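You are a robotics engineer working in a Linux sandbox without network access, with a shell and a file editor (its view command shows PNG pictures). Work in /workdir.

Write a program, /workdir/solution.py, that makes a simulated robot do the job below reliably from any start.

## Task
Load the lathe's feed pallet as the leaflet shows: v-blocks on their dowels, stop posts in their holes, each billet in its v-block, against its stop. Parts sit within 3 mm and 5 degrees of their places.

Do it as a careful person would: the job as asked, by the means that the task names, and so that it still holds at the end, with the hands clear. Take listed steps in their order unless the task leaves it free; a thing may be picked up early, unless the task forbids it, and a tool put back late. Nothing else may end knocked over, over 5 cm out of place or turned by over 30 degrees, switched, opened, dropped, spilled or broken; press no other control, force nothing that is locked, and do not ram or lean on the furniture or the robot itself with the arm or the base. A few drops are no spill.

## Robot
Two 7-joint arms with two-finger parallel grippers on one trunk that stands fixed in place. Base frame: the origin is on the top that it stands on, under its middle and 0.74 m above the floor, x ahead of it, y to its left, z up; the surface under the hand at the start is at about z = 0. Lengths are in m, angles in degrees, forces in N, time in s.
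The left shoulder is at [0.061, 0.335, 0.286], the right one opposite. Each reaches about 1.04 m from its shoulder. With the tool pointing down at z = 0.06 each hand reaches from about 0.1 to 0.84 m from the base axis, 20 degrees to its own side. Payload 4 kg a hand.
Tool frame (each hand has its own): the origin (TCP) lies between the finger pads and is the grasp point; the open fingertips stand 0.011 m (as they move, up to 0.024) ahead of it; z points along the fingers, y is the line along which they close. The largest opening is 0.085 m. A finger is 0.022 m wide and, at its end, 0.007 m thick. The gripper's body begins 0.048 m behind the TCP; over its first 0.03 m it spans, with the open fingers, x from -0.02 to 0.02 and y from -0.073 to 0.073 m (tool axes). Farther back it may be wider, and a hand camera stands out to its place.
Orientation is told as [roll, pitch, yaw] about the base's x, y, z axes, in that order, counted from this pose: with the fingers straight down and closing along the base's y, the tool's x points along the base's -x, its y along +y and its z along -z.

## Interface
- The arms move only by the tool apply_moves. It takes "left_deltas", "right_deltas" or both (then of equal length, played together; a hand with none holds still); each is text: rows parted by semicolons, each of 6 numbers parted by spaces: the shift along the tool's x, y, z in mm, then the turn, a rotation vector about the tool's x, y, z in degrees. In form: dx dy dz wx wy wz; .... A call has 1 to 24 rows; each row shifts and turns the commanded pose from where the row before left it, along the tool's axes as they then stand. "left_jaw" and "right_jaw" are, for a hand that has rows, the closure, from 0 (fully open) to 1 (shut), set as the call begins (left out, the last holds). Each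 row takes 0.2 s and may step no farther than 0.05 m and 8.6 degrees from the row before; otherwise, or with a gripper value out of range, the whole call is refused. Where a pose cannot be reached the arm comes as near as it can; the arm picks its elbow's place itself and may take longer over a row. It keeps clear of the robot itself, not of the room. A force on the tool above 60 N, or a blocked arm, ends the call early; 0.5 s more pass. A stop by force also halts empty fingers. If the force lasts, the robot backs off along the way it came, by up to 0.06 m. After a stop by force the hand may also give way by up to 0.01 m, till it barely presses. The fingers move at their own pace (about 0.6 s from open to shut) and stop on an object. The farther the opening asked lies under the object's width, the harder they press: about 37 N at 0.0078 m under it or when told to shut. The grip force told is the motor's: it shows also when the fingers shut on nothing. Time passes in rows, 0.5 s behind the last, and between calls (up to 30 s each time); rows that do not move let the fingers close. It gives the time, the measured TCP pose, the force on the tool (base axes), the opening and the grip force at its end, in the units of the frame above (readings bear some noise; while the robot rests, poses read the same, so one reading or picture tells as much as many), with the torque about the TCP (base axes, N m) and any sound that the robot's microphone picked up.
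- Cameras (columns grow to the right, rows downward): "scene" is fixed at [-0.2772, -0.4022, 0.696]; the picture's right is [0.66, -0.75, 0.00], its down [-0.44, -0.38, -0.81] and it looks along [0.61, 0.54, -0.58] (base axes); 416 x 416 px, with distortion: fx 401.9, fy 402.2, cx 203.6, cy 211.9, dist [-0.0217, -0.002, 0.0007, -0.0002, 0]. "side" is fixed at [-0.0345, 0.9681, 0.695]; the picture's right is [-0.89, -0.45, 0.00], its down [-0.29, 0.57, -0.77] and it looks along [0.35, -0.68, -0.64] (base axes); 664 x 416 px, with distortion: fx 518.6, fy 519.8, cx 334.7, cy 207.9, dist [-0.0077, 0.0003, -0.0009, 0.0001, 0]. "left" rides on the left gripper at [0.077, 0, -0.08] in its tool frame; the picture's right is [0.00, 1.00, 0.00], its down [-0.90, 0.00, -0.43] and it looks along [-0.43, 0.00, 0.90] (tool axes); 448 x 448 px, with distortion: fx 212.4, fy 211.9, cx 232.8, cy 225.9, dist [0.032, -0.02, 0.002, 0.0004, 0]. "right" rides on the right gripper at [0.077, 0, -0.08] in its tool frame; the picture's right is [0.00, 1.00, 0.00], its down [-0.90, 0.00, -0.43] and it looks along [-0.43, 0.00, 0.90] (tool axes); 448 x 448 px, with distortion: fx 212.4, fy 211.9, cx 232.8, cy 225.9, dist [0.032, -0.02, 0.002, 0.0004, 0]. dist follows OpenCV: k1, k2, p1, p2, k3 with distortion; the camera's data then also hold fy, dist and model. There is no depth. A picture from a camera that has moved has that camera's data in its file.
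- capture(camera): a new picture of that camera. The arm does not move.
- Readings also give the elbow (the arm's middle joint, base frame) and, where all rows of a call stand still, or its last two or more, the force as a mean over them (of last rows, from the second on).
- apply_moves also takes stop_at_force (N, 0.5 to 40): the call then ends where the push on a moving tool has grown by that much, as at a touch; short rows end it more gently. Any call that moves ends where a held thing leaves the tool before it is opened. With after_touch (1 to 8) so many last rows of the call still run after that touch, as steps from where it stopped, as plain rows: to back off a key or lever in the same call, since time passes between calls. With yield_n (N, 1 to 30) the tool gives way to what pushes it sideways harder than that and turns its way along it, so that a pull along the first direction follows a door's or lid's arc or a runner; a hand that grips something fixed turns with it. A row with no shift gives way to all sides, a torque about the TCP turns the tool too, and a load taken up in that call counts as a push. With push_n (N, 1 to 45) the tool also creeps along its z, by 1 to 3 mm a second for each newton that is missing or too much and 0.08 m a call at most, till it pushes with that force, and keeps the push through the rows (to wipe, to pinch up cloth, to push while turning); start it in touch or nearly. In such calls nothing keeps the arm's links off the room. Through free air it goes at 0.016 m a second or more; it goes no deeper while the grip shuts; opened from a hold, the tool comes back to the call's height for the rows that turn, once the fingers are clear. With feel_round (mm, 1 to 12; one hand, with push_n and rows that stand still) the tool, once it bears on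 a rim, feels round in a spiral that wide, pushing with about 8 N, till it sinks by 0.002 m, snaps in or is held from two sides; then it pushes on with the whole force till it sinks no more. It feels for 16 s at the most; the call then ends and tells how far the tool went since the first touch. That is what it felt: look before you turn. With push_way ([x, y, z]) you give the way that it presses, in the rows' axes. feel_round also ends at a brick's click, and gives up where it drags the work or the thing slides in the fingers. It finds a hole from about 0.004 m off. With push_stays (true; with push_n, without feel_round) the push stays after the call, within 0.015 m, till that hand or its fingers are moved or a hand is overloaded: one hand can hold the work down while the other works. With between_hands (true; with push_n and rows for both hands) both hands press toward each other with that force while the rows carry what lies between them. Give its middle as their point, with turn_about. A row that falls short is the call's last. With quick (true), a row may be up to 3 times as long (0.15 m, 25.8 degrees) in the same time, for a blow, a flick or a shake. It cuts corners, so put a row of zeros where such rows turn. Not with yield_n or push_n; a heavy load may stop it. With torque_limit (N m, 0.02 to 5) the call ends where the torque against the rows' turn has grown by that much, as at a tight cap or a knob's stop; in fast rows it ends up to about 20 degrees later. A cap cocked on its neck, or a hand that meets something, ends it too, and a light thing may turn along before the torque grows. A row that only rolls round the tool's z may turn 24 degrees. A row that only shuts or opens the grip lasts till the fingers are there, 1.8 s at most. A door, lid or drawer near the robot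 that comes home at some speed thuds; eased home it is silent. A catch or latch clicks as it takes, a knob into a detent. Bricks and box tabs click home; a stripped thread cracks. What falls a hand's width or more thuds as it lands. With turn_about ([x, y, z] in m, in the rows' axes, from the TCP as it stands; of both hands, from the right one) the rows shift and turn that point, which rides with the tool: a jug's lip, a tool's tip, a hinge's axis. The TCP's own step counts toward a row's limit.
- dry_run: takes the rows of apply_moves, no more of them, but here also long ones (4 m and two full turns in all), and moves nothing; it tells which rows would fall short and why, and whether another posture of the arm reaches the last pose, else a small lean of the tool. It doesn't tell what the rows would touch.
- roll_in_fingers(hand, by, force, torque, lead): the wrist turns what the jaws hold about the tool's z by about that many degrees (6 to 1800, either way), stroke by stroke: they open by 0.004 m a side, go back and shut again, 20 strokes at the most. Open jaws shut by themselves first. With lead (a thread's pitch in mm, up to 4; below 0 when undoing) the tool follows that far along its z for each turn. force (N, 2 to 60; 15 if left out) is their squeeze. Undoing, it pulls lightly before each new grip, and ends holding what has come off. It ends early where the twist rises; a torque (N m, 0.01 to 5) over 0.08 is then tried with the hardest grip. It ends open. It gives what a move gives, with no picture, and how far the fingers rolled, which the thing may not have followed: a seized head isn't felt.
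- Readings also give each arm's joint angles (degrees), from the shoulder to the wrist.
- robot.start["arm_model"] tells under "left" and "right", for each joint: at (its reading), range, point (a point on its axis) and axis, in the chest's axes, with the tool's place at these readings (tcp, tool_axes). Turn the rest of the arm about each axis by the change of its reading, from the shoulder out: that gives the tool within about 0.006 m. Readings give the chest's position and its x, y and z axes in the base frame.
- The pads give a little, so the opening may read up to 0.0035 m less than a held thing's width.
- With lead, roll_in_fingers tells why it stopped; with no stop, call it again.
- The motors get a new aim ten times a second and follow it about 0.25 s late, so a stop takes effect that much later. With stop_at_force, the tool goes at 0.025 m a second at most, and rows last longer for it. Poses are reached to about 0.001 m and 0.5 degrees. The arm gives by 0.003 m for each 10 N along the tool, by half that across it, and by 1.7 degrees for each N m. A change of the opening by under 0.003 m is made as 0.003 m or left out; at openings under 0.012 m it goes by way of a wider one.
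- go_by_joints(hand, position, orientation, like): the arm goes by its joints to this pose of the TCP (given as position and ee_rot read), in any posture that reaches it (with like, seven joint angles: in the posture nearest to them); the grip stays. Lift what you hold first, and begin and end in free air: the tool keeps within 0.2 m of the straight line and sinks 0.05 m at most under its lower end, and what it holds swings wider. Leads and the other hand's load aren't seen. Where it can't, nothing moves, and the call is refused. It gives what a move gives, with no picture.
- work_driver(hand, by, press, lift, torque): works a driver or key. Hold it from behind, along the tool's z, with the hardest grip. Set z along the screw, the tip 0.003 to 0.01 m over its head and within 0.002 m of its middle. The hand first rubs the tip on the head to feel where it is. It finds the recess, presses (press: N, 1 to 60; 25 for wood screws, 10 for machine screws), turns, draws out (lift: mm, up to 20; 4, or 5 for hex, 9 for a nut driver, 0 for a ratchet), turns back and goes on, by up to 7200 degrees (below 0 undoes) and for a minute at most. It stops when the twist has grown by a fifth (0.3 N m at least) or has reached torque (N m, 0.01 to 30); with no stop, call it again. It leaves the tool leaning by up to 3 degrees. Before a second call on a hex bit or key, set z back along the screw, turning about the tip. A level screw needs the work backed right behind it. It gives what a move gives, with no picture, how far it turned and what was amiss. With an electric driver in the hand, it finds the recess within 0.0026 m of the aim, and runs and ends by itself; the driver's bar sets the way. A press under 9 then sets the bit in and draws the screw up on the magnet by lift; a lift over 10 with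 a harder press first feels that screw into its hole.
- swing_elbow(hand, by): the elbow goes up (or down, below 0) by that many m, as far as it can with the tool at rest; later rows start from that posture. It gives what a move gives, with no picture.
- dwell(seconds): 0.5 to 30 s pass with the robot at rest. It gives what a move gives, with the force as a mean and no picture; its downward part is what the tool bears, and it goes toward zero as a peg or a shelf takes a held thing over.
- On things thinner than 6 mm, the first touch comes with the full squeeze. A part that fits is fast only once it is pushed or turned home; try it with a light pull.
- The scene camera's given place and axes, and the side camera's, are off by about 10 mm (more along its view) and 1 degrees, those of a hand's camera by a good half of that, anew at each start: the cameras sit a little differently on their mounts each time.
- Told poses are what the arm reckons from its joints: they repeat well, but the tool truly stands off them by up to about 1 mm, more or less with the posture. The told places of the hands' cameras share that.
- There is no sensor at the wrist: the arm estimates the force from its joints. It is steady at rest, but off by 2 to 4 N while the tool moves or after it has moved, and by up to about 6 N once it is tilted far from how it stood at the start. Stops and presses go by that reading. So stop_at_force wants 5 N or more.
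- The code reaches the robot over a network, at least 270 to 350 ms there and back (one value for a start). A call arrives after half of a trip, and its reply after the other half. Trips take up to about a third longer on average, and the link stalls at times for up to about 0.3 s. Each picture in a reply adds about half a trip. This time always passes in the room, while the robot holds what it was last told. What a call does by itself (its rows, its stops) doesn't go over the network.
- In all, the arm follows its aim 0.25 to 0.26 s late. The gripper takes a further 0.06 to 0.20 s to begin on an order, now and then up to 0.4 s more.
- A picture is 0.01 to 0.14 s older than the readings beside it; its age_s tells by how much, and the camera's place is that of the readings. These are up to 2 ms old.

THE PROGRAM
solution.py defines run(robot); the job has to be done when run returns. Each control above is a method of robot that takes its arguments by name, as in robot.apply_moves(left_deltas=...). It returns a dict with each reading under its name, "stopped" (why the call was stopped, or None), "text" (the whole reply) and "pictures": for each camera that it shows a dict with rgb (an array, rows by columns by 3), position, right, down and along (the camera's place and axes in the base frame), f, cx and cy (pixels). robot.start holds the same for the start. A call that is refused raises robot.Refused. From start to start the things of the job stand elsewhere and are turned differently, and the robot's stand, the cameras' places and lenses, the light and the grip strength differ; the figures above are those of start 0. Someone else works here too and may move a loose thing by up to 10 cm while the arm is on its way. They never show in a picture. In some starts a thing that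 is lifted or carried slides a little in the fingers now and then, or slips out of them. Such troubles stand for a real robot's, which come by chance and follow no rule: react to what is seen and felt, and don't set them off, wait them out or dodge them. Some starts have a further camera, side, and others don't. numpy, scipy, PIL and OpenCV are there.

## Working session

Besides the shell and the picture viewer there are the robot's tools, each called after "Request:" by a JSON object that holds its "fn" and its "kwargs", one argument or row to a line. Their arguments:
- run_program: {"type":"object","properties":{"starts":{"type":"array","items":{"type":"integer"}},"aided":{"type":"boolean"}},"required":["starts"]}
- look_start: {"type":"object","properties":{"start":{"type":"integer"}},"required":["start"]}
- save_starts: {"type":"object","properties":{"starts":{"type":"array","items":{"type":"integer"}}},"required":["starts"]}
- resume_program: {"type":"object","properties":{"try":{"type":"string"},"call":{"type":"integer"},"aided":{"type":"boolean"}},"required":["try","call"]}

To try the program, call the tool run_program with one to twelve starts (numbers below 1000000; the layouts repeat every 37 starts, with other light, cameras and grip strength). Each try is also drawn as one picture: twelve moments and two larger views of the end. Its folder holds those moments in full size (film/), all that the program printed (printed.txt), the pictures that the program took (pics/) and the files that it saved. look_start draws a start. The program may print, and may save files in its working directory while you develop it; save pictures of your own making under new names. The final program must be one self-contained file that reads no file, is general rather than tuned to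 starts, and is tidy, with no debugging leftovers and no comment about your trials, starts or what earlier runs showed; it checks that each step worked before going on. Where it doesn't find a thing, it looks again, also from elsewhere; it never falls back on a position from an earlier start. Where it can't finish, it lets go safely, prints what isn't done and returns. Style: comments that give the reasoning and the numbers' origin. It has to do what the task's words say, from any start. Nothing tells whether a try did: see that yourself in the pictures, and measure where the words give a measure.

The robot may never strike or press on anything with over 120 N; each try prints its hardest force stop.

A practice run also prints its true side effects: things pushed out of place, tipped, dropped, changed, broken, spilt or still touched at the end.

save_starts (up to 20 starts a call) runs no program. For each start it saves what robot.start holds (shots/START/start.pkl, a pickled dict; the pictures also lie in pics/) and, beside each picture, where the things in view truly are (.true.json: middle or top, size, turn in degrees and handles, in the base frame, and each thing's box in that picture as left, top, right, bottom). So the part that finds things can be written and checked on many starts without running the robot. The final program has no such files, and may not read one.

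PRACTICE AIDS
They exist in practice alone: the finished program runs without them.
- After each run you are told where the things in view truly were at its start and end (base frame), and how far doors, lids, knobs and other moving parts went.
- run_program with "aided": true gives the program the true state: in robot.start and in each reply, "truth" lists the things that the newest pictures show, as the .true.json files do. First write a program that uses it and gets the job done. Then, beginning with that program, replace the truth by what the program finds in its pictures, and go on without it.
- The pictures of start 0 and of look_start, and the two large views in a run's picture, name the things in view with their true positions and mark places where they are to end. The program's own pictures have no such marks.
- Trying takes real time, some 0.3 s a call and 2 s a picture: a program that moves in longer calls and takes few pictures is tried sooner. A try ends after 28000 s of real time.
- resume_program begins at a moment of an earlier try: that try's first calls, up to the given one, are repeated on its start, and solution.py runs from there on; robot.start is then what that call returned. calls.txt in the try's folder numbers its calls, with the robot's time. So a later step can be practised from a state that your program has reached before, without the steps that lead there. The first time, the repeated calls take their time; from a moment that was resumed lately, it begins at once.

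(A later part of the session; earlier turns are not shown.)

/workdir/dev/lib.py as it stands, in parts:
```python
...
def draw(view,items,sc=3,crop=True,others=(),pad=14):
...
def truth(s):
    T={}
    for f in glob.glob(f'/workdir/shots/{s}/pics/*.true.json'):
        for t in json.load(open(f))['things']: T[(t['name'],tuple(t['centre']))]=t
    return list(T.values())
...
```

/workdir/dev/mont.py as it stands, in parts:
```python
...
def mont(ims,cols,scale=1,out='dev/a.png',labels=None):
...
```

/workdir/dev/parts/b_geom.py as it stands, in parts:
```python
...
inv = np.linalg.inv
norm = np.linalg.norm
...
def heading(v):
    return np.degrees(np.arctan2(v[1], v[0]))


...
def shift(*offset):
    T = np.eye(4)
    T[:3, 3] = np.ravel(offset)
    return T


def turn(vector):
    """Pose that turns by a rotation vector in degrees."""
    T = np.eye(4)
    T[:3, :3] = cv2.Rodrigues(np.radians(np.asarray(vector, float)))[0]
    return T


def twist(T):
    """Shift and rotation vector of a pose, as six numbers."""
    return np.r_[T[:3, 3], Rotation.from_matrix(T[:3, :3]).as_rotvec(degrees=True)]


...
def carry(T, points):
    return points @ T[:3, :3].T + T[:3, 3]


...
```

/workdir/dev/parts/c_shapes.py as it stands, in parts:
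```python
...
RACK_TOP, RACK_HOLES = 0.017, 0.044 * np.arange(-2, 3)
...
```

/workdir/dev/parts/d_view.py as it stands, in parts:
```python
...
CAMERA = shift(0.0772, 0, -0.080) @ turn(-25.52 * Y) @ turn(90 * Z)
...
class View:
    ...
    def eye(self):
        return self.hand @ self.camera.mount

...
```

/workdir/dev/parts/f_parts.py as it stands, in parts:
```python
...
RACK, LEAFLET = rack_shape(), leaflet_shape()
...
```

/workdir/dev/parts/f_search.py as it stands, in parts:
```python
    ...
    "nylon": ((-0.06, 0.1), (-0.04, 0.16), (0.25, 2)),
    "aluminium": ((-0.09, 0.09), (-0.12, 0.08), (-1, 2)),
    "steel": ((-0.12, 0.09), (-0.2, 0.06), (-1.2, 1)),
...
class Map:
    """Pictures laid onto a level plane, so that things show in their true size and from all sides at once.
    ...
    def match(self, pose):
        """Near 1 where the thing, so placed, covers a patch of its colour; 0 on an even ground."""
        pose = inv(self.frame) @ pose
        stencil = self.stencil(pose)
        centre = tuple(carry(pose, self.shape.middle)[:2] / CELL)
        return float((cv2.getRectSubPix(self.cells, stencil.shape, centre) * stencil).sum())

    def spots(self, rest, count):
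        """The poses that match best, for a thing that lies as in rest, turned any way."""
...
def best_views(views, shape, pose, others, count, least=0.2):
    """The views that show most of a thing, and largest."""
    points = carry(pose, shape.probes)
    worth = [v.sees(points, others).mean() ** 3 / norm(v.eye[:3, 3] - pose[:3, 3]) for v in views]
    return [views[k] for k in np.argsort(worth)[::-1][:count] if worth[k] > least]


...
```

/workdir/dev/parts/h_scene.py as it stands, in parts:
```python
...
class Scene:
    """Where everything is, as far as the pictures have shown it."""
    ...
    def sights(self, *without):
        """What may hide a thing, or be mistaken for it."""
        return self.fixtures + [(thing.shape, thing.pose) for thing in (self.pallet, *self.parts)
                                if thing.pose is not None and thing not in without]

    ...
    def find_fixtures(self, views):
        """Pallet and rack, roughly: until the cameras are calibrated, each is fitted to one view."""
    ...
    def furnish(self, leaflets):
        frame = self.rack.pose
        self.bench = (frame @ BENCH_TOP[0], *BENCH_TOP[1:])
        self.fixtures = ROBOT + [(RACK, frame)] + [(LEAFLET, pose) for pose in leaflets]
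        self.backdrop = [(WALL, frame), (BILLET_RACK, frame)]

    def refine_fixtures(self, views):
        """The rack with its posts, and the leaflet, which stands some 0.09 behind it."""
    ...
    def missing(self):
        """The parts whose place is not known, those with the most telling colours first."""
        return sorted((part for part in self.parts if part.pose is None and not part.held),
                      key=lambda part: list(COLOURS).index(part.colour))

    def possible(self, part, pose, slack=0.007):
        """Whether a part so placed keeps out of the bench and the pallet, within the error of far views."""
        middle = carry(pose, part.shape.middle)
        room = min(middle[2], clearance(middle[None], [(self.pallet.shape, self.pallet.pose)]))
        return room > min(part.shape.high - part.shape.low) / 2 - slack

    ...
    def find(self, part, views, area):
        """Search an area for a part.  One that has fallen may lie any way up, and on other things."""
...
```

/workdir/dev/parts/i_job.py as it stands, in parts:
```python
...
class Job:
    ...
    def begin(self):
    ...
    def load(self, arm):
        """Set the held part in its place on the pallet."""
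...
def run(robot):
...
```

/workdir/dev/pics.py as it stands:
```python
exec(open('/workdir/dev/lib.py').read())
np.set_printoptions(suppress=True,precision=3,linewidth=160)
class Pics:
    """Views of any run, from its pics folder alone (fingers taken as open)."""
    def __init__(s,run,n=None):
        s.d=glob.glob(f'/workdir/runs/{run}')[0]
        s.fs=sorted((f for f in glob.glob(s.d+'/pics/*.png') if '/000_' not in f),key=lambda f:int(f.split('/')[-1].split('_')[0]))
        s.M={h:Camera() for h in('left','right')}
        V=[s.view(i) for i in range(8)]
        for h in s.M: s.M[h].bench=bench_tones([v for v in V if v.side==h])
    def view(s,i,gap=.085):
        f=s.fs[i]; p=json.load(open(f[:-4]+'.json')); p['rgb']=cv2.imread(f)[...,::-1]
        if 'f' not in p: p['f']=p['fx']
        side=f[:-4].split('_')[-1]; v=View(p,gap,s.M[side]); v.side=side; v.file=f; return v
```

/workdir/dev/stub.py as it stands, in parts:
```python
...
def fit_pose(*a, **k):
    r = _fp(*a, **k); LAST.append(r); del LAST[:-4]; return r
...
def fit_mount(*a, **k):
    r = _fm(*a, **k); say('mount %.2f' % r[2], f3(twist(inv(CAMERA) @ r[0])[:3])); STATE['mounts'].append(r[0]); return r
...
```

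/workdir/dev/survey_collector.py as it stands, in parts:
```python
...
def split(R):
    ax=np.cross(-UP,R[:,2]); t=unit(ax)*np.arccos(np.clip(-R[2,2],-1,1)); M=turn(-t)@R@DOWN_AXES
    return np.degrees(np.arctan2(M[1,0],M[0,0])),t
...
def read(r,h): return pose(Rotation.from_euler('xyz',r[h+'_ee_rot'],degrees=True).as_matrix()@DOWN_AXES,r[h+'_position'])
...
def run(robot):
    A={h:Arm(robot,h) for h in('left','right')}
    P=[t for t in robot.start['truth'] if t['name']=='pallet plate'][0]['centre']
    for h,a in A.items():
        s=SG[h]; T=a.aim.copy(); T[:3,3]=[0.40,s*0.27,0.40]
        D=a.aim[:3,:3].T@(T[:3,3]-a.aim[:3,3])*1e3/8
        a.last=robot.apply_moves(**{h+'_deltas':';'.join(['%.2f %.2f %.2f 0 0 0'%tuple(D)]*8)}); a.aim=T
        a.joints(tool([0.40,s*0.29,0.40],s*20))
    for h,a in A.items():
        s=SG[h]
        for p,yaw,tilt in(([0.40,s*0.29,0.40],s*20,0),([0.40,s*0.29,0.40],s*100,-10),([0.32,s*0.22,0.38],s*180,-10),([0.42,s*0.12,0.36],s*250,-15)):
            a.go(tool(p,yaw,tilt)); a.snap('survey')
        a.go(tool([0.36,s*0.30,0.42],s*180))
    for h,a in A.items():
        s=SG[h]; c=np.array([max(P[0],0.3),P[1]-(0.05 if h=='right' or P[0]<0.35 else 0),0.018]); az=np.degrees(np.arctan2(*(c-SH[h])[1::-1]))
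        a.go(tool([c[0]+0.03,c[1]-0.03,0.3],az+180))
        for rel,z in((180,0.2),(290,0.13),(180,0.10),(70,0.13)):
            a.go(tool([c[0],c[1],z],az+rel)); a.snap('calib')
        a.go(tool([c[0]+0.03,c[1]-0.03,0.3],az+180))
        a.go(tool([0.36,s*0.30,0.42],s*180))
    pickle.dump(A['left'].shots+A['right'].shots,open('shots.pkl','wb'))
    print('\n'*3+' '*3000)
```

View /workdir/dev/a.png

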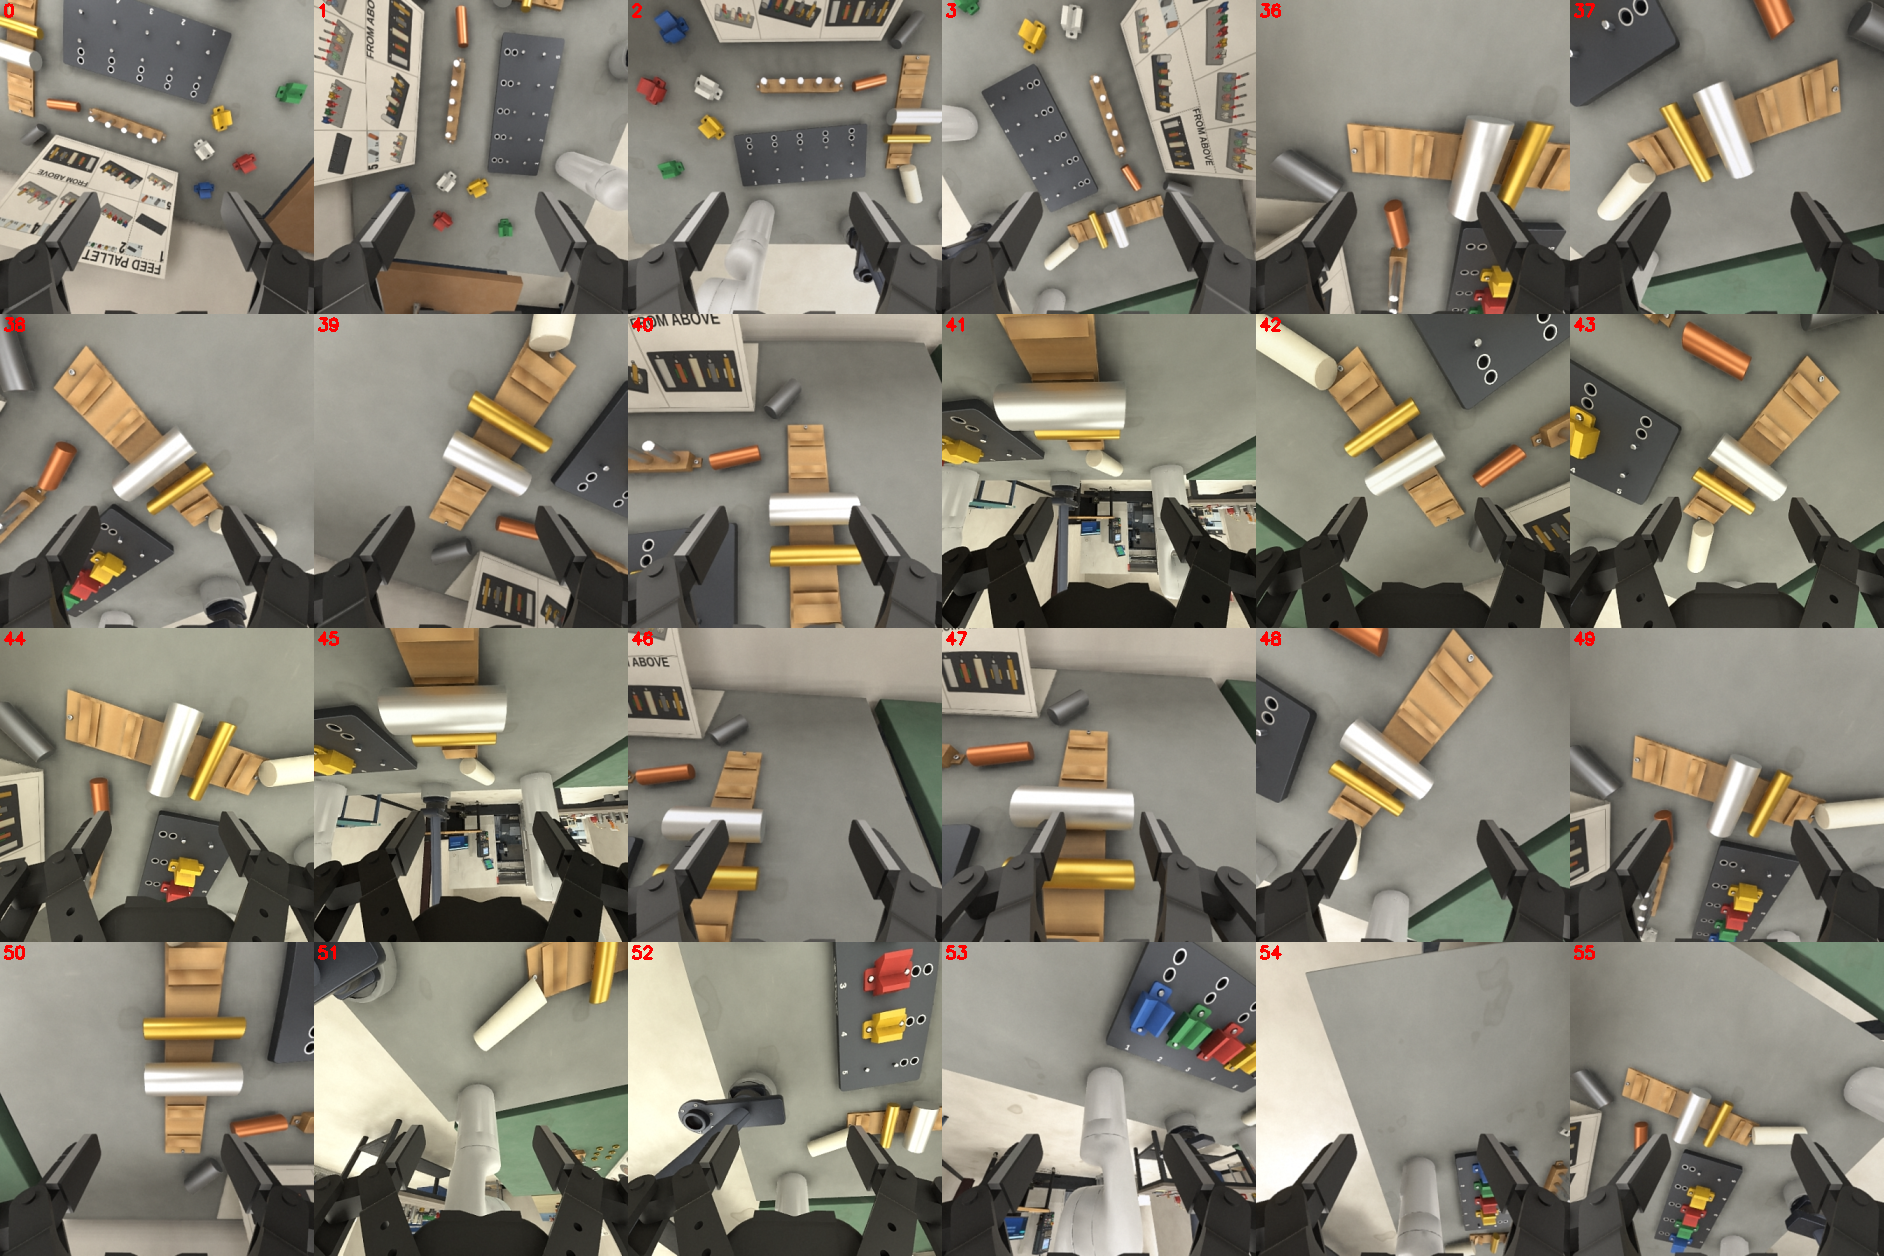

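```bash
cd /workdir && cat >> dev/pics.py <<'EOF'
def begun(P,verbose=False):
    """Replay begin() up to the search for parts. Returns scene and views."""
    V=[P.view(i) for i in range(8)]; S=Scene(); k=8
    assert S.find_fixtures(V)
    for side in('right','left'):
        vs=[]
        for n in (4,2):
            while n and P.view(k).side==side: vs.append(P.view(k)); k+=1; n-=1
            for flip in (0,180):
                m,pose,sup=fit_mount(vs,S.pallet.shape,S.pallet.pose@turn(flip*Z))
                if sup>.7: break
            if sup>.7: break
        P.M[side].mount,S.pallet.pose=m,pose; V+=vs
        if verbose: print(side,sup,twist(inv(CAMERA)@m))
    S.refine_fixtures(V)
    return S,V
EOF
cat > dev/x.py <<'EOF'
exec(open('/workdir/dev/pics.py').read())
P=Pics('027_start1016'); print(P.M['left'].bench,P.M['right'].bench)
S,V=begun(P,True)
ims=[]
for thing in S.missing():
    if thing.colour in('white','nylon','aluminium'):
        rest,yaws=thing.rests[0]
        g=Map(thing,V,S.bench,carry(rest,thing.shape.middle)[2],S.sights(thing)); ims.append(cv2.cvtColor((g.cells*255).astype(np.uint8),cv2.COLOR_GRAY2BGR))
        for spot in g.spots(rest,5):
            near=best_views(V,thing.shape,spot,S.sights(thing),3)
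            print(thing.name,spot[:3,3],heading(spot[:3,0]),g.match(spot),[V.index(v) for v in near])
            pivot = shift(carry(spot, thing.shape.middle))
            for yaw in yaws if near else ():
                pose,sup=fit_pose(near,thing.shape,pivot @ turn(yaw * Z) @ inv(pivot) @ spot,thing.doubt,S.sights(thing)); print('   ',pose[:3,3],'%.2f %.2f'%(sup,g.match(pose)))
    print(thing.name,S.find(thing,V,S.bench),thing.pose[:3,3] if thing.pose is not None else None)
mont(ims,3,2)
EOF
time python3 dev/x.py
```

```text
[0.014 0.064 4.971] [0.001 0.117 4.989]
right 0.9025042440596766 [-0.001  0.005 -0.002  0.269 -0.302 -0.134]
left 0.8638595624428002 [ 0.004  0.     0.012  0.134 -0.691  0.323]
blue v-block True [0.603 0.527 0.   ]
green v-block True [0.224 0.607 0.   ]
red v-block True [0.458 0.608 0.   ]
yellow v-block True [0.353 0.457 0.001]
white v-block [ 0.143 -0.162  0.   ] 109.91866942093516 0.6177522481973783 [6, 7, 5]
    [ 0.138 -0.163  0.   ] 0.37 0.59
    [ 0.137 -0.16   0.   ] 0.29 0.41
    [ 0.137 -0.165  0.   ] 0.31 0.42
white v-block [ 0.187 -0.142  0.   ] 119.91866942093515 0.5768816658037343 [8, 6, 7]
    [ 0.195 -0.136 -0.001] 0.42 0.51
    [ 0.195 -0.134 -0.   ] 0.32 0.38
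    [ 0.188 -0.136  0.   ] 0.30 0.38
white v-block [ 0.379 -0.122  0.   ] -0.08133057906484109 0.5730329207126756 [7, 6, 4]
    [ 0.379 -0.127  0.   ] 0.42 0.57
    [ 0.381 -0.134 -0.   ] 0.36 0.36
    [ 0.381 -0.134 -0.   ] 0.32 0.36
white v-block [0.46  0.454 0.   ] 159.91866942093515 0.5320286275971028 [0, 2, 3]
    [0.459 0.455 0.001] 0.74 0.52
    [0.458 0.454 0.   ] 0.46 0.44
    [ 0.462  0.454 -0.   ] 0.45 0.42
white v-block True [ 0.379 -0.127  0.   ]
brass billet True [ 0.317 -0.11   0.021]
copper billet True [0.469 0.012 0.014]
nylon billet [ 0.171 -0.15   0.025] 29.918669420935153 0.770730161190144 [6, 5, 7]
    [ 0.176 -0.148  0.024] 0.90 0.78
nylon billet True [ 0.176 -0.148  0.024]
aluminium billet [ 0.579 -0.062  0.027] 129.91866942093517 0.538342759185234 [7, 6, 5]
    [ 0.573 -0.056  0.026] 0.27 0.51
aluminium billet [0.452 0.434 0.028] 49.91866942093515 0.5295212082696208 [0, 2, 1]
    [0.441 0.432 0.023] 0.32 0.46
aluminium billet [ 0.359 -0.054  0.028] 149.91866942093515 0.3437465490832847 [7, 6, 3]
    [ 0.357 -0.053  0.025] 0.29 0.33
aluminium billet False None
steel billet True [0.462 0.444 0.024]
real	0m17.569s
user	0m32.282s
sys	0m0.256s
```

View /workdir/dev/a.png

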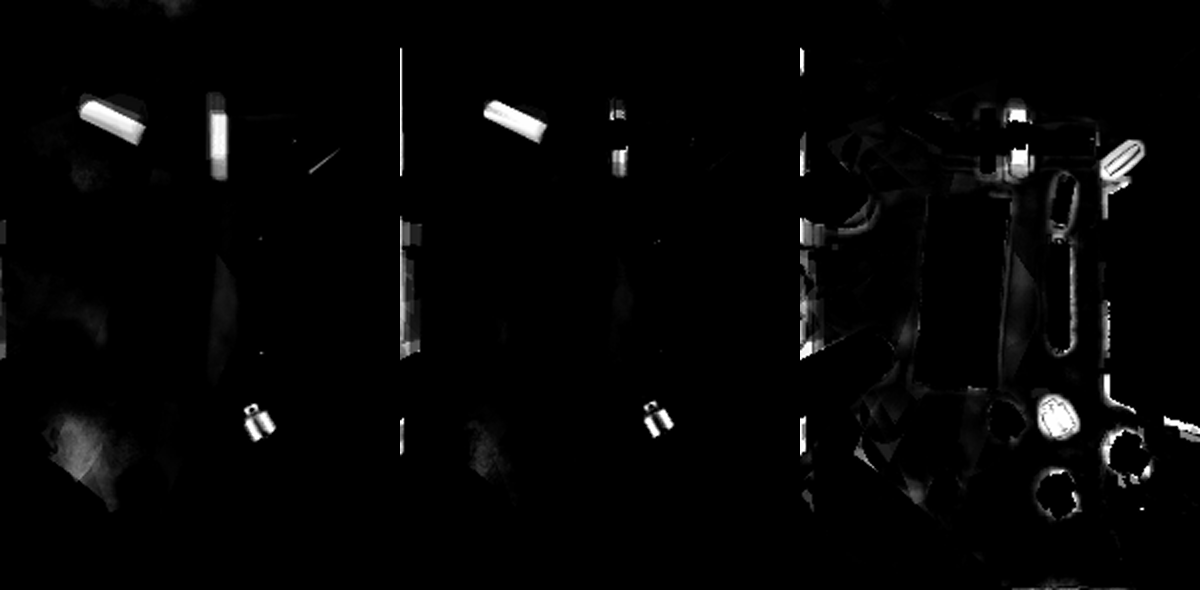

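```bash
cd /workdir && ls shots | tr '\n' ' '; echo; for d in runs/*; do echo -n "$(basename $d):$(ls $d/pics/*.png 2>/dev/null | wc -l) "; done; echo; python3 - <<'EOF'
import json,glob
t=json.load(open(glob.glob('/workdir/shots/0/pics/*scene*.true.json')[0]))
for x in t['things'][:20]: print({k:v for k,v in x.items() if k in('name','centre','yaw','size')})
EOF
df -h /workdir | tail -1
```

```text
0 1 10 11 12 13 14 15 16 17 18 19 2 20 21 22 23 24 25 26 27 28 29 3 30 31 32 33 34 35 36 4 5 6 7 8 9 
002_start1:4 004_start0:12 005_start0:34 006_start0:14 007_start10:20 007_start5:20 008_start0:20 008_start13:20 008_start17:20 008_start23:20 008_start24:20 008_start26:20 008_start28:20 008_start29:20 008_start30:20 008_start32:20 008_start35:20 008_start7:20 009_start36:116 010_start0:100 010_start1:101 010_start2:55 010_start3:76 011_start10:81 011_start11:76 011_start4:76 011_start5:76 011_start6:86 011_start7:76 011_start8:76 011_start9:76 012_start2:114 012_start5:46 013_start5:0 014_start5:20 015_start5:15 016_start2:9 017_start10:108 017_start12:110 017_start13:74 017_start21:102 017_start24:110 017_start3:110 017_start30:104 017_start4:120 017_start6:104 017_start7:104 017_start8:104 017_start9:111 018_start11:109 018_start13:137 018_start14:120 018_start15:110 018_start16:111 018_start17:119 018_start18:109 018_start19:118 018_start20:111 018_start22:113 018_start23:136 018_start31:76 019_start0:115 019_start1:116 019_start14:120 019_start19:118 019_start21:112 019_start25:110 019_start26:109 019_start27:113 019_start28:117 019_start31:109 019_start32:109 019_start4:119 020_start29:114 020_start33:109 020_start34:114 020_start35:112 020_start36:110 020_start39:110 020_start42:66 020_start47:112 020_start50:151 020_start58:111 020_start60:112 020_start62:121 021_start116:62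 021_start153:66 021_start5:64 021_start79:66 022_start5:4 023_start116:135 023_start190:58 023_start5:61 023_start79:136 024_start190:39 024_start227:151 024_start264:40 024_start5:136 025_start190:140 025_start264:121 025_start301:125 025_start338:130 026_start1000:132 026_start1001:122 026_start1002:109 026_start1003:110 026_start1004:119 026_start1005:110 026_start1006:110 026_start1007:115 026_start1008:115 026_start1009:110 026_start1010:143 026_start1011:123 027_start1012:18 027_start1013:115 027_start1014:110 027_start1015:121 027_start1016:76 027_start1017:110 027_start1018:112 027_start1019:110 027_start1020:112 027_start1021:111 027_start1022:116 027_start1023:111 
{'name': 'pallet plate', 'centre': [0.226, 0.211, 0.015], 'size': [0.392, 0.166, 0.03], 'yaw': -93.0}
{'name': 'blue v-block', 'centre': [0.459, 0.548, 0.017], 'size': [0.048, 0.074, 0.033], 'yaw': -5.0}
{'name': 'stop post', 'centre': [0.465, 0.288, 0.038], 'size': [0.016, 0.016, 0.065], 'yaw': -90.0}
{'name': 'aluminium billet', 'centre': [0.38, -0.11, 0.034], 'size': [0.12, 0.045, 0.045], 'yaw': -90.0}
{'name': 'green v-block', 'centre': [0.382, 0.645, 0.013], 'size': [0.048, 0.074, 0.026], 'yaw': -13.0}
{'name': 'stop post', 'centre': [0.465, 0.244, 0.038], 'size': [0.016, 0.016, 0.065], 'yaw': -90.0}
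{'name': 'copper billet', 'centre': [0.51, -0.001, 0.014], 'size': [0.08, 0.028, 0.028], 'yaw': -122.0}
{'name': 'red v-block', 'centre': [0.592, 0.589, 0.016], 'size': [0.048, 0.074, 0.031], 'yaw': -19.0}
{'name': 'stop post', 'centre': [0.465, 0.2, 0.038], 'size': [0.016, 0.016, 0.065], 'yaw': -90.0}
{'name': 'nylon billet', 'centre': [0.256, -0.11, 0.031], 'size': [0.12, 0.04, 0.04], 'yaw': -90.0}
{'name': 'yellow v-block', 'centre': [0.263, 0.466, 0.014], 'size': [0.048, 0.074, 0.028], 'yaw': -79.0}
{'name': 'stop post', 'centre': [0.465, 0.156, 0.038], 'size': [0.016, 0.016, 0.065], 'yaw': -90.0}
{'name': 'steel billet', 'centre': [0.47, -0.241, 0.016], 'size': [0.08, 0.032, 0.032], 'yaw': 100.0}
{'name': 'white v-block', 'centre': [0.455, 0.393, 0.012], 'size': [0.048, 0.074, 0.025], 'yaw': 30.0}
{'name': 'stop post', 'centre': [0.465, 0.112, 0.038], 'size': [0.016, 0.016, 0.065], 'yaw': -90.0}
{'name': 'brass billet', 'centre': [0.318, -0.11, 0.022], 'size': [0.12, 0.025, 0.025], 'yaw': -90.0}
/dev/vda        252G  5.1G   77G   7% /
```

```bash
cd /workdir && mkdir -p dev/cache && cat >> dev/pics.py <<'EOF'
def layout(run): return int(run.split('start')[-1])%37
def true_xy(run,name):
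    name={'pallet':'pallet plate'}.get(name,name); T=truth(layout(run))
    if name=='post rack': return np.mean([t['centre'] for t in T if t['name']=='stop post'],0)[:2] if sum(t['name']=='stop post' for t in T)==5 else None
    return next((np.array(t['centre'][:2]) for t in T if t['name']==name),None)
def runs(first=17):
    r=sorted(d.split('/')[-1] for d in glob.glob('/workdir/runs/*') if int(d.split('/')[-1][:3])>=first and len(glob.glob(d+'/pics/*.png'))>=18)
    return list({x.split('start')[1]:x for x in r}.values())
EOF
cat > dev/t_fixt.py <<'EOF'
import os; os.environ['OMP_NUM_THREADS']=os.environ['OPENBLAS_NUM_THREADS']='1'
exec(open('/workdir/dev/pics.py').read()); cv2.setNumThreads(1)
def one(run):
    P=Pics(run); V=[P.view(i) for i in range(8)]; S=Scene(); area = (shift(0.35, 0, 0), 0.65, 0.75); out=[]
    for thing in (S.pallet,S.rack):
        h=thing.shape.middle[2]; g=Map(thing,V,area,h,S.sights()); t=true_xy(run,thing.name); best=None
        for n,spot in enumerate(g.spots(np.eye(4),6)):
            for k,v in enumerate(best_views(V,thing.shape,spot,S.sights(),2)):
                for yaw in thing.rests[0][1]:
                    pose,sup=fit_pose([v],thing.shape,spot@turn(yaw*Z),(0.006, 0.006, 0.008, 0.5, 0.5, 2),S.sights())
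                    loc=Map(thing,[v],(shift(*pose[:2,3],0),.26,.26),carry(pose,thing.shape.middle)[2],S.sights()).match(pose)
                    err=norm(pose[:2,3]-t) if t is not None else -1
                    out.append((run,thing.name,n,k,yaw,err,sup,g.match(spot),g.match(pose),loc))
                    if 0<=err<.04 and (best is None or sup>best[0]): best=(sup,pose)
        if best is None: break
        pose=best[1]; thing.pose = shift(*pose[:2, 3], 0) @ turn(heading(pose[:3, 0]) * Z); area=(thing.pose,.5,.5)
    return out
if __name__=='__main__':
    from multiprocessing import Pool
    R=runs(); print(len(R))
    with Pool(2) as p: O=sum(p.map(one,R,1),[])
    pickle.dump(O,open('/workdir/dev/cache/fixt.pkl','wb'))
EOF
time python3 dev/t_fixt.py && cat > dev/x.py <<'EOF'
import pickle,numpy as np
O=pickle.load(open('/workdir/dev/cache/fixt.pkl','rb'))
runs=sorted({o[0] for o in O})
for name in('pallet','post rack'):
    rows=[]
    for r in runs:
        T=[o for o in O if o[0]==r and o[1]==name and o[3]==0]
        t=[o for o in T if 0<=o[5]<.04]; f=[o for o in T if o[5]>=.04]
        if not t: print('none',r,name,[np.round(o[5:],2) for o in T][:2]); continue
        b=max(t,key=lambda o:o[6]); 
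        rows.append((b[5],b[6],b[7],b[8],b[9],b[2],max([o[6] for o in f],default=0),max([o[6]*o[8] for o in f],default=0),max([o[6]*o[9] for o in f],default=0),b[6]*b[8],b[6]*b[9]))
    rows=np.array(rows); print(name,'err sup mspot mpose mloc rank | fsup fscore floc | score sloc')
    for q in (0,5,50,95,100): print(q,np.percentile(rows,q,axis=0).round(3))
EOF
python3 dev/x.py
```

```text
75
pallet err sup mspot mpose mloc rank | fsup fscore floc | score sloc
0 [0.001 0.428 0.458 0.379 0.424 0.    0.    0.    0.    0.21  0.224]
5 [0.002 0.609 0.516 0.486 0.517 0.    0.    0.    0.    0.324 0.337]
50 [0.005 0.73  0.631 0.6   0.759 0.    0.306 0.126 0.129 0.436 0.545]
95 [0.012 0.824 0.744 0.722 0.876 0.    0.634 0.299 0.325 0.539 0.677]
100 [0.014 0.837 0.834 0.746 0.909 0.    0.685 0.353 0.373 0.595 0.742]
post rack err sup mspot mpose mloc rank | fsup fscore floc | score sloc
0 [0.    0.754 0.462 0.236 0.654 0.    0.    0.    0.    0.198 0.506]
5 [0.002 0.767 0.513 0.394 0.667 0.    0.    0.    0.    0.324 0.525]
50 [0.005 0.821 0.661 0.611 0.706 0.    0.    0.    0.    0.497 0.576]
95 [0.011 0.86  0.72  0.718 0.783 0.    0.543 0.224 0.25  0.596 0.665]
100 [0.012 0.885 0.813 0.794 0.794 0.    0.692 0.347 0.391 0.635 0.677]
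real	1m39.690s
user	3m13.694s
sys	0m1.009s
```

```bash
cd /workdir && cat > dev/x.py <<'EOF'
import pickle,numpy as np
np.set_printoptions(suppress=True)
O=pickle.load(open('/workdir/dev/cache/fixt.pkl','rb'))
runs=sorted({o[0] for o in O})
for name in('pallet','post rack'):
    rows=[]
    for r in runs:
        T=[o for o in O if o[0]==r and o[1]==name]
        t=[o for o in T if 0<=o[5]<.04 and o[3]==0]; f=[o for o in T if o[5]>=.04 and o[3]==0]
        b=max(o[6]*o[9] for o in t); fb=max([o[6]*o[9] for o in f],default=0)
        if b<.35 or b-fb<.2:
            print(r,name)
            for o in T:
                if o[6]*o[9]>.18: print('   ',o[2:5],np.round(o[5:],3))
EOF
python3 dev/x.py
```

```text
018_start22 pallet
    (0, 0, 180) [0.005 0.799 0.532 0.46  0.424]
    (0, 1, 0) [0.003 0.324 0.532 0.51  0.726]
    (0, 1, 180) [0.003 0.8   0.532 0.511 0.736]
    (1, 1, 180) [0.076 0.622 0.468 0.427 0.508]
    (2, 0, 180) [0.074 0.6   0.449 0.381 0.475]
020_start29 pallet
    (0, 0, 0) [0.001 0.387 0.684 0.668 0.519]
    (0, 0, 180) [0.001 0.746 0.684 0.67  0.529]
    (0, 1, 0) [0.001 0.379 0.684 0.67  0.8  ]
    (0, 1, 180) [0.    0.757 0.684 0.671 0.811]
    (1, 0, 180) [0.066 0.347 0.594 0.534 0.569]
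    (1, 1, 180) [0.075 0.58  0.594 0.517 0.373]
020_start47 pallet
    (0, 0, 0) [0.005 0.352 0.637 0.615 0.549]
    (0, 0, 180) [0.006 0.64  0.637 0.612 0.551]
    (0, 1, 0) [0.005 0.396 0.637 0.626 0.73 ]
    (0, 1, 180) [0.002 0.763 0.637 0.623 0.685]
    (1, 1, 180) [0.073 0.597 0.531 0.494 0.55 ]
    (2, 0, 180) [0.148 0.513 0.385 0.36  0.408]
023_start116 pallet
    (0, 0, 180) [0.004 0.637 0.58  0.549 0.521]
    (0, 1, 0) [0.003 0.306 0.58  0.558 0.655]
    (0, 1, 180) [0.002 0.697 0.58  0.56  0.687]
025_start264 pallet
    (0, 0, 0) [0.003 0.355 0.704 0.722 0.687]
    (0, 0, 180) [0.003 0.776 0.704 0.652 0.62 ]
    (0, 1, 0) [0.002 0.329 0.704 0.635 0.687]
    (0, 1, 180) [0.002 0.836 0.704 0.64  0.695]
    (1, 0, 180) [0.073 0.665 0.543 0.448 0.44 ]
026_start1000 pallet
    (0, 0, 180) [0.004 0.719 0.643 0.569 0.525]
    (0, 1, 0) [0.001 0.374 0.643 0.565 0.609]
    (0, 1, 180) [0.002 0.776 0.643 0.521 0.555]
    (1, 0, 180) [0.073 0.335 0.521 0.411 0.538]
026_start1001 pallet
    (0, 0, 0) [0.012 0.365 0.566 0.533 0.646]
    (0, 0, 180) [0.012 0.618 0.566 0.529 0.645]
    (0, 1, 0) [0.011 0.334 0.566 0.545 0.663]
    (0, 1, 180) [0.011 0.657 0.566 0.557 0.629]
    (1, 0, 180) [0.062 0.491 0.527 0.486 0.517]
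    (2, 1, 180) [0.081 0.513 0.524 0.458 0.494]
027_start1013 pallet
    (0, 0, 180) [0.008 0.428 0.509 0.49  0.524]
    (0, 1, 180) [0.007 0.406 0.509 0.479 0.635]
027_start1014 pallet
    (0, 0, 0) [0.004 0.647 0.523 0.498 0.508]
    (0, 1, 0) [0.003 0.666 0.523 0.501 0.629]
    (0, 1, 180) [0.004 0.321 0.523 0.498 0.622]
    (1, 1, 0) [0.074 0.489 0.443 0.41  0.427]
027_start1017 pallet
    (0, 0, 180) [0.005 0.601 0.467 0.451 0.536]
    (0, 1, 180) [0.004 0.593 0.467 0.472 0.595]
```

```bash
cd /workdir && cat > dev/x.py <<'EOF'
exec(open('/workdir/dev/pics.py').read())
ims=[]
for run in ('027_start1013','027_start1017'):
    P=Pics(run); V=[P.view(i) for i in range(8)]; S=Scene(); area = (shift(0.35, 0, 0), 0.65, 0.75); thing=S.pallet
    g=Map(thing,V,area,thing.shape.middle[2],S.sights()); spot=g.spots(np.eye(4),3)[0]
    print(run,P.M['left'].bench,len(P.fs),[f.split('_')[-1][0] for f in P.fs[:24]])
    for v in best_views(V,thing.shape,spot,S.sights(),3):
      for doubt in ((0.006, 0.006, 0.008, 0.5, 0.5, 2),(0.008, 0.008, 0.012, 0.7, 0.7, 2)):
        pose,sup=max((fit_pose([v],thing.shape,spot@turn(y*Z),doubt,S.sights()) for y in (0,180)),key=lambda f:f[1])
        print(V.index(v),sup,pose[:3,3],twist(inv(spot)@pose))
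      ims.append(draw(v,[(thing.shape,pose)],2))
mont(ims,3,1)
EOF
python3 dev/x.py
```

```text
027_start1013 [0.044 0.075 4.859] 111 ['l', 'l', 'l', 'l', 'r', 'r', 'r', 'r', 'l', 'l', 'l', 'r', 'r', 'r', 'r', 'r', 'r', 'r', 'l', 'l', 'l', 'l', 'l', 'l']
3 0.42847172082461416 [0.318 0.103 0.005] [ -0.001  -0.01    0.005   0.087   0.004 176.802]
3 0.4312656899569403 [0.319 0.103 0.006] [  0.     -0.011   0.006   0.039  -0.004 176.618]
2 0.4063228628981649 [0.32  0.101 0.004] [ -0.003  -0.012   0.004   0.016   0.045 176.632]
2 0.4365839688607385 [0.323 0.104 0.009] [  0.001  -0.015   0.009  -0.133  -0.26  175.285]
0 0.4053091751881835 [0.316 0.103 0.008] [ -0.     -0.008   0.008   0.161   0.067 175.578]
0 0.4060786302086631 [0.316 0.103 0.008] [ -0.     -0.008   0.008   0.148   0.073 175.528]
027_start1017 [0.006 0.002 4.804] 106 ['l', 'l', 'l', 'l', 'r', 'r', 'r', 'r', 'r', 'r', 'r', 'r', 'l', 'l', 'l', 'l', 'l', 'l', 'l', 'l', 'l', 'l', 'l', 'l']
3 0.6006300105948152 [ 0.333  0.189 -0.004] [  -0.018   -0.008   -0.004   -0.032   -0.162 -179.774]
3 0.6001612425737207 [ 0.333  0.189 -0.004] [  -0.018   -0.008   -0.004    0.006   -0.263 -179.751]
2 0.5933737647787678 [ 0.327  0.19  -0.003] [  -0.016   -0.003   -0.003    0.412   -0.011 -179.6  ]
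2 0.5930420827826373 [ 0.327  0.19  -0.003] [  -0.016   -0.003   -0.003    0.558   -0.023 -179.611]
0 0.5784122274325271 [ 0.335  0.199 -0.004] [  -0.007   -0.01    -0.004   -0.173   -0.036 -179.141]
0 0.5789295712660538 [ 0.335  0.199 -0.004] [  -0.007   -0.01    -0.004   -0.24    -0.087 -179.136]
```

View /workdir/dev/a.png

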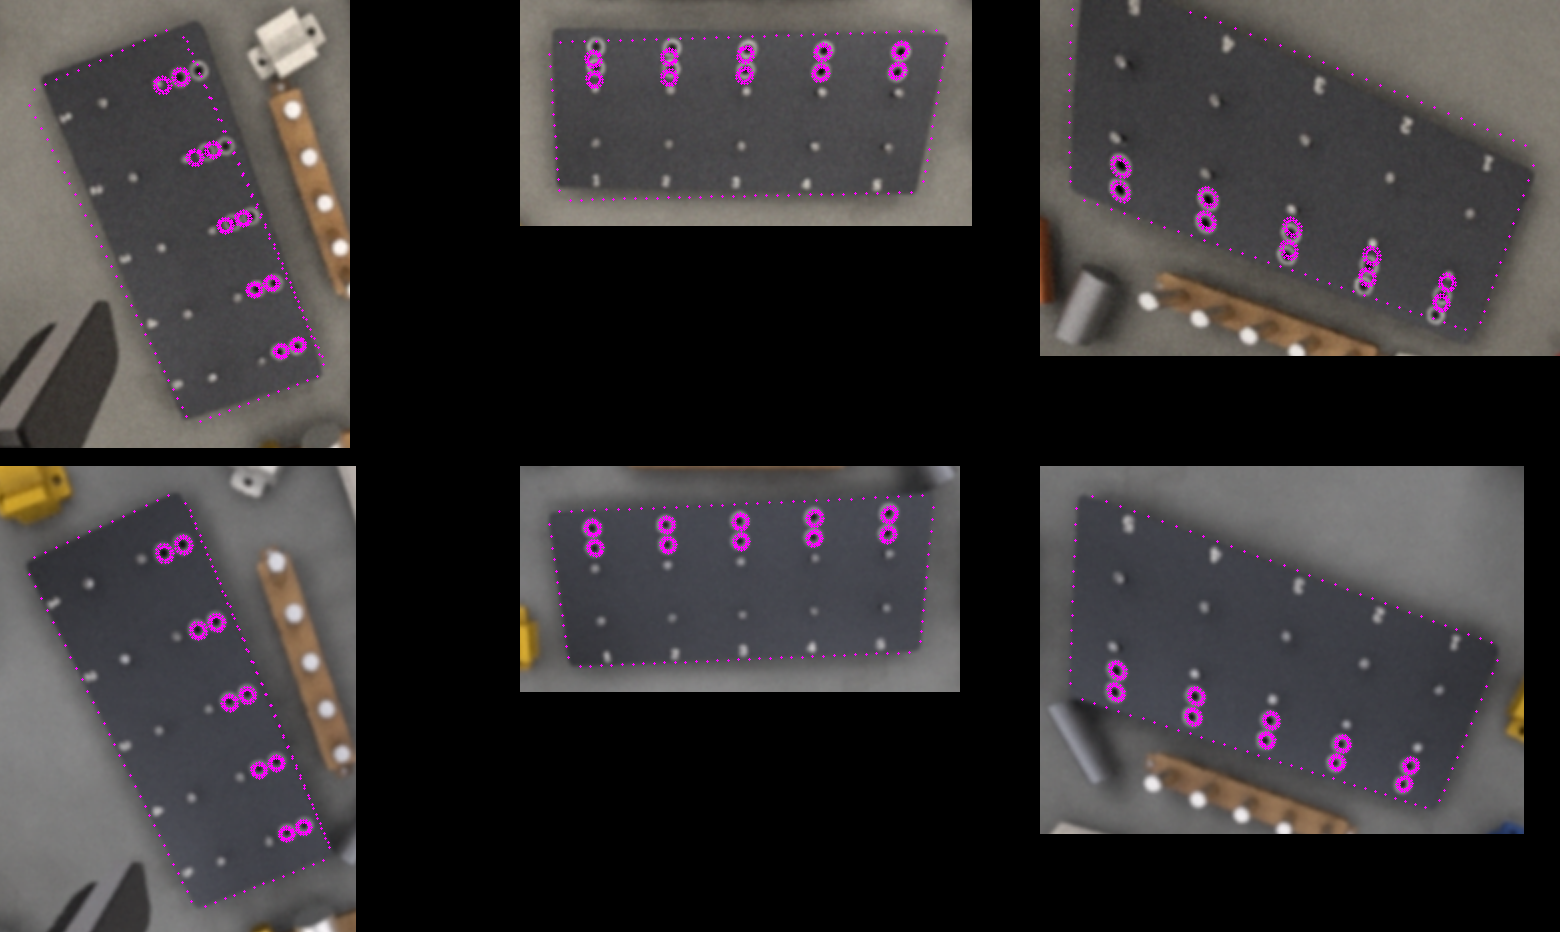

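```bash
cd /workdir && cat > dev/t_cand.py <<'EOF'
import os; os.environ['OMP_NUM_THREADS']=os.environ['OPENBLAS_NUM_THREADS']='1'
exec(open('/workdir/dev/pics.py').read()); cv2.setNumThreads(1)
def calibrated(run):
    """Scene with true-ish fixtures, calibrated views (cached)."""
    P=Pics(run); f=f'/workdir/dev/cache/{run}.pkl'; S=Scene()
    if not os.path.exists(f):
        V=[P.view(i) for i in range(8)]; k=8
        if P.view(8).side=='left':
            if len(P.fs)<20: return None
            k=14; V+=[P.view(i) for i in range(8,14)]
        if not S.find_fixtures(V): return None
        for side in('right','left'):
            vs=[]
            for n in (4,2):
                while n and k<len(P.fs) and P.view(k).side==side: vs.append(P.view(k)); k+=1; n-=1
                if not vs: return None
                for flip in (0,180):
                    m,pose,sup=fit_mount(vs,S.pallet.shape,S.pallet.pose@turn(flip*Z))
                    if sup>.7: break
                if sup>.7: break
            P.M[side].mount,S.pallet.pose=m,pose; V+=vs; print(run,side,'%.2f'%sup,len(vs),flush=True) if sup<.78 else 0
        S.refine_fixtures(V)
        pickle.dump((k,P.M['left'].mount,P.M['right'].mount,S.pallet.pose,S.rack.pose,[T for s,T in S.fixtures if s is LEAFLET]),open(f,'wb'))
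    k,P.M['left'].mount,P.M['right'].mount,S.pallet.pose,S.rack.pose,L=pickle.load(open(f,'rb')); S.furnish(L)
    for post, y in zip([part for part in S.parts if isinstance(part, Post)], RACK_HOLES): post.pose = S.rack.pose @ shift(0, y, RACK_TOP)
    return S,[P.view(i) for i in range(k)],P
def one(run):
    c=calibrated(run)
    if c is None: print('skip',run); return []
    S,V,P=c; out=[]
    for thing in S.missing():
        rest,yaws=thing.rests[0]; others=S.sights(thing); t=true_xy(run,thing.name); best=None
        g=Map(thing,V,S.bench,carry(rest,thing.shape.middle)[2],others)
        for n,spot in enumerate(g.spots(rest,7)):
            near=best_views(V,thing.shape,spot,others,3); pivot = shift(carry(spot, thing.shape.middle))
            for yaw in yaws if near else ():
                pose,sup=fit_pose(near,thing.shape,pivot @ turn(yaw * Z) @ inv(pivot) @ spot,thing.doubt,others)
                err=norm(carry(pose,thing.shape.middle)[:2]-t) if t is not None else -1
                out.append((run,thing.name,n,S.possible(thing,pose),yaw,err,sup,g.match(spot),g.match(pose)))
                if 0<=err<.008 and (best is None or sup>best[0]): best=(sup,pose)
        if best: thing.pose=best[1]
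    return out
if __name__=='__main__':
    from multiprocessing import Pool
    R=runs(); print(len(R))
    with Pool(2) as p: O=sum(p.map(one,R,1),[])
    pickle.dump(O,open('/workdir/dev/cache/cand.pkl','wb'))
EOF
time python3 dev/t_cand.py
```

```text
75
018_start13 left 0.75 4
018_start16 left 0.74 4
real	7m20.573s
user	14m19.714s
sys	0m10.315s
```

```bash
cd /workdir && cat > dev/x.py <<'EOF'
import pickle,numpy as np
np.set_printoptions(suppress=True,linewidth=150)
O=pickle.load(open('/workdir/dev/cache/cand.pkl','rb'))
runs=sorted({o[0] for o in O}); print(len(runs))
for name in dict.fromkeys(o[1] for o in O):
    rows=[]
    for r in runs:
        T=[o for o in O if o[0]==r and o[1]==name and o[3]]
        t=[o for o in T if 0<=o[5]<.008]; f=[o for o in T if o[5]>=.04]
        if not t: print('  none',r,name,[(o[2],np.round(o[5:],3).tolist()) for o in T][:3]); continue
        b=max(t,key=lambda o:o[6]); 
        rows.append((b[6],b[8],b[6]*b[8],b[2],max([o[6] for o in f],default=0),max([o[6]*o[8] for o in f],default=0),b[6]*b[8]-max([o[6]*o[8] for o in f],default=0),b[6]-max([o[6] for o in f],default=0)))
    rows=np.array(rows); print(name,'sup match score rank | fsup fscore dscore dsup')
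    for q in (0,5,50,100): print('  ',q,np.percentile(rows,q,axis=0).round(2))
EOF
python3 dev/x.py
```

```text
74
blue v-block sup match score rank | fsup fscore dscore dsup
   0 [0.62 0.66 0.41 0.   0.   0.   0.41 0.62]
   5 [0.67 0.68 0.48 0.   0.   0.   0.48 0.67]
   50 [0.76 0.78 0.59 0.   0.   0.   0.59 0.76]
   100 [0.85 0.85 0.7  0.   0.   0.   0.7  0.85]
green v-block sup match score rank | fsup fscore dscore dsup
   0 [0.61 0.63 0.42 0.   0.   0.   0.42 0.61]
   5 [0.68 0.66 0.51 0.   0.   0.   0.51 0.68]
   50 [0.76 0.82 0.61 0.   0.   0.   0.61 0.76]
   100 [0.85 0.87 0.72 0.   0.   0.   0.72 0.85]
  none 021_start153 red v-block []
  none 023_start79 red v-block [(0, [0.021, 0.332, 0.405, 0.387]), (0, [0.019, 0.48, 0.405, 0.351]), (0, [0.02, 0.47, 0.405, 0.301])]
red v-block sup match score rank | fsup fscore dscore dsup
   0 [0.65 0.27 0.22 0.   0.   0.   0.22 0.65]
   5 [0.7  0.28 0.23 0.   0.   0.   0.23 0.7 ]
   50 [0.79 0.8  0.62 0.   0.   0.   0.62 0.79]
   100 [0.86 0.85 0.7  0.   0.   0.   0.7  0.86]
yellow v-block sup match score rank | fsup fscore dscore dsup
   0 [0.64 0.71 0.51 0.   0.   0.   0.38 0.27]
   5 [0.68 0.73 0.54 0.   0.   0.   0.53 0.67]
   50 [0.77 0.81 0.62 0.   0.   0.   0.62 0.77]
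   100 [0.88 0.85 0.73 0.   0.51 0.23 0.73 0.88]
white v-block sup match score rank | fsup fscore dscore dsup
   0 [0.64 0.51 0.35 0.   0.26 0.15 0.12 0.24]
   5 [0.68 0.55 0.4  0.   0.31 0.18 0.18 0.32]
   50 [0.77 0.67 0.52 0.   0.38 0.22 0.3  0.39]
   100 [0.87 0.76 0.61 3.   0.45 0.26 0.38 0.52]
brass billet sup match score rank | fsup fscore dscore dsup
   0 [0.64 0.64 0.48 0.   0.   0.   0.48 0.64]
   5 [0.65 0.73 0.5  0.   0.   0.   0.5  0.65]
   50 [0.71 0.85 0.6  0.   0.   0.   0.6  0.71]
   100 [0.84 0.92 0.73 0.   0.   0.   0.73 0.84]
copper billet sup match score rank | fsup fscore dscore dsup
   0 [0.71 0.46 0.37 0.   0.   0.   0.37 0.71]
   5 [0.72 0.61 0.51 0.   0.   0.   0.51 0.72]
   50 [0.81 0.8  0.66 0.   0.   0.   0.66 0.81]
   100 [0.89 0.91 0.76 0.   0.   0.   0.76 0.89]
nylon billet sup match score rank | fsup fscore dscore dsup
   0 [0.78 0.61 0.5  0.   0.   0.   0.14 0.  ]
   5 [0.83 0.72 0.59 0.   0.   0.   0.21 0.1 ]
   50 [0.9  0.79 0.71 0.   0.67 0.33 0.39 0.23]
   100 [0.96 0.89 0.84 0.   0.83 0.51 0.83 0.96]
  none 020_start29 aluminium billet [(0, [0.008, 0.571, 0.546, 0.486]), (1, [0.194, 0.352, 0.491, 0.395])]
aluminium billet sup match score rank | fsup fscore dscore dsup
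   0 [0.48 0.47 0.24 0.   0.   0.   0.1  0.17]
   5 [0.59 0.5  0.3  0.   0.   0.   0.13 0.2 ]
   50 [0.69 0.55 0.38 0.   0.35 0.15 0.24 0.34]
   100 [0.84 0.64 0.54 1.   0.46 0.21 0.47 0.79]
  none 018_start17 steel billet [(0, [0.01, 0.543, 0.634, 0.571]), (1, [0.562, 0.241, 0.434, 0.385])]
  none 018_start20 steel billet [(0, [0.01, 0.527, 0.708, 0.649])]
  none 020_start62 steel billet [(0, [0.009, 0.599, 0.687, 0.5])]
steel billet sup match score rank | fsup fscore dscore dsup
   0 [0.5  0.38 0.23 0.   0.   0.   0.07 0.05]
   5 [0.58 0.46 0.29 0.   0.   0.   0.26 0.41]
   50 [0.72 0.67 0.46 0.   0.   0.   0.46 0.7 ]
   100 [0.9  0.82 0.65 1.   0.58 0.36 0.65 0.9 ]
```

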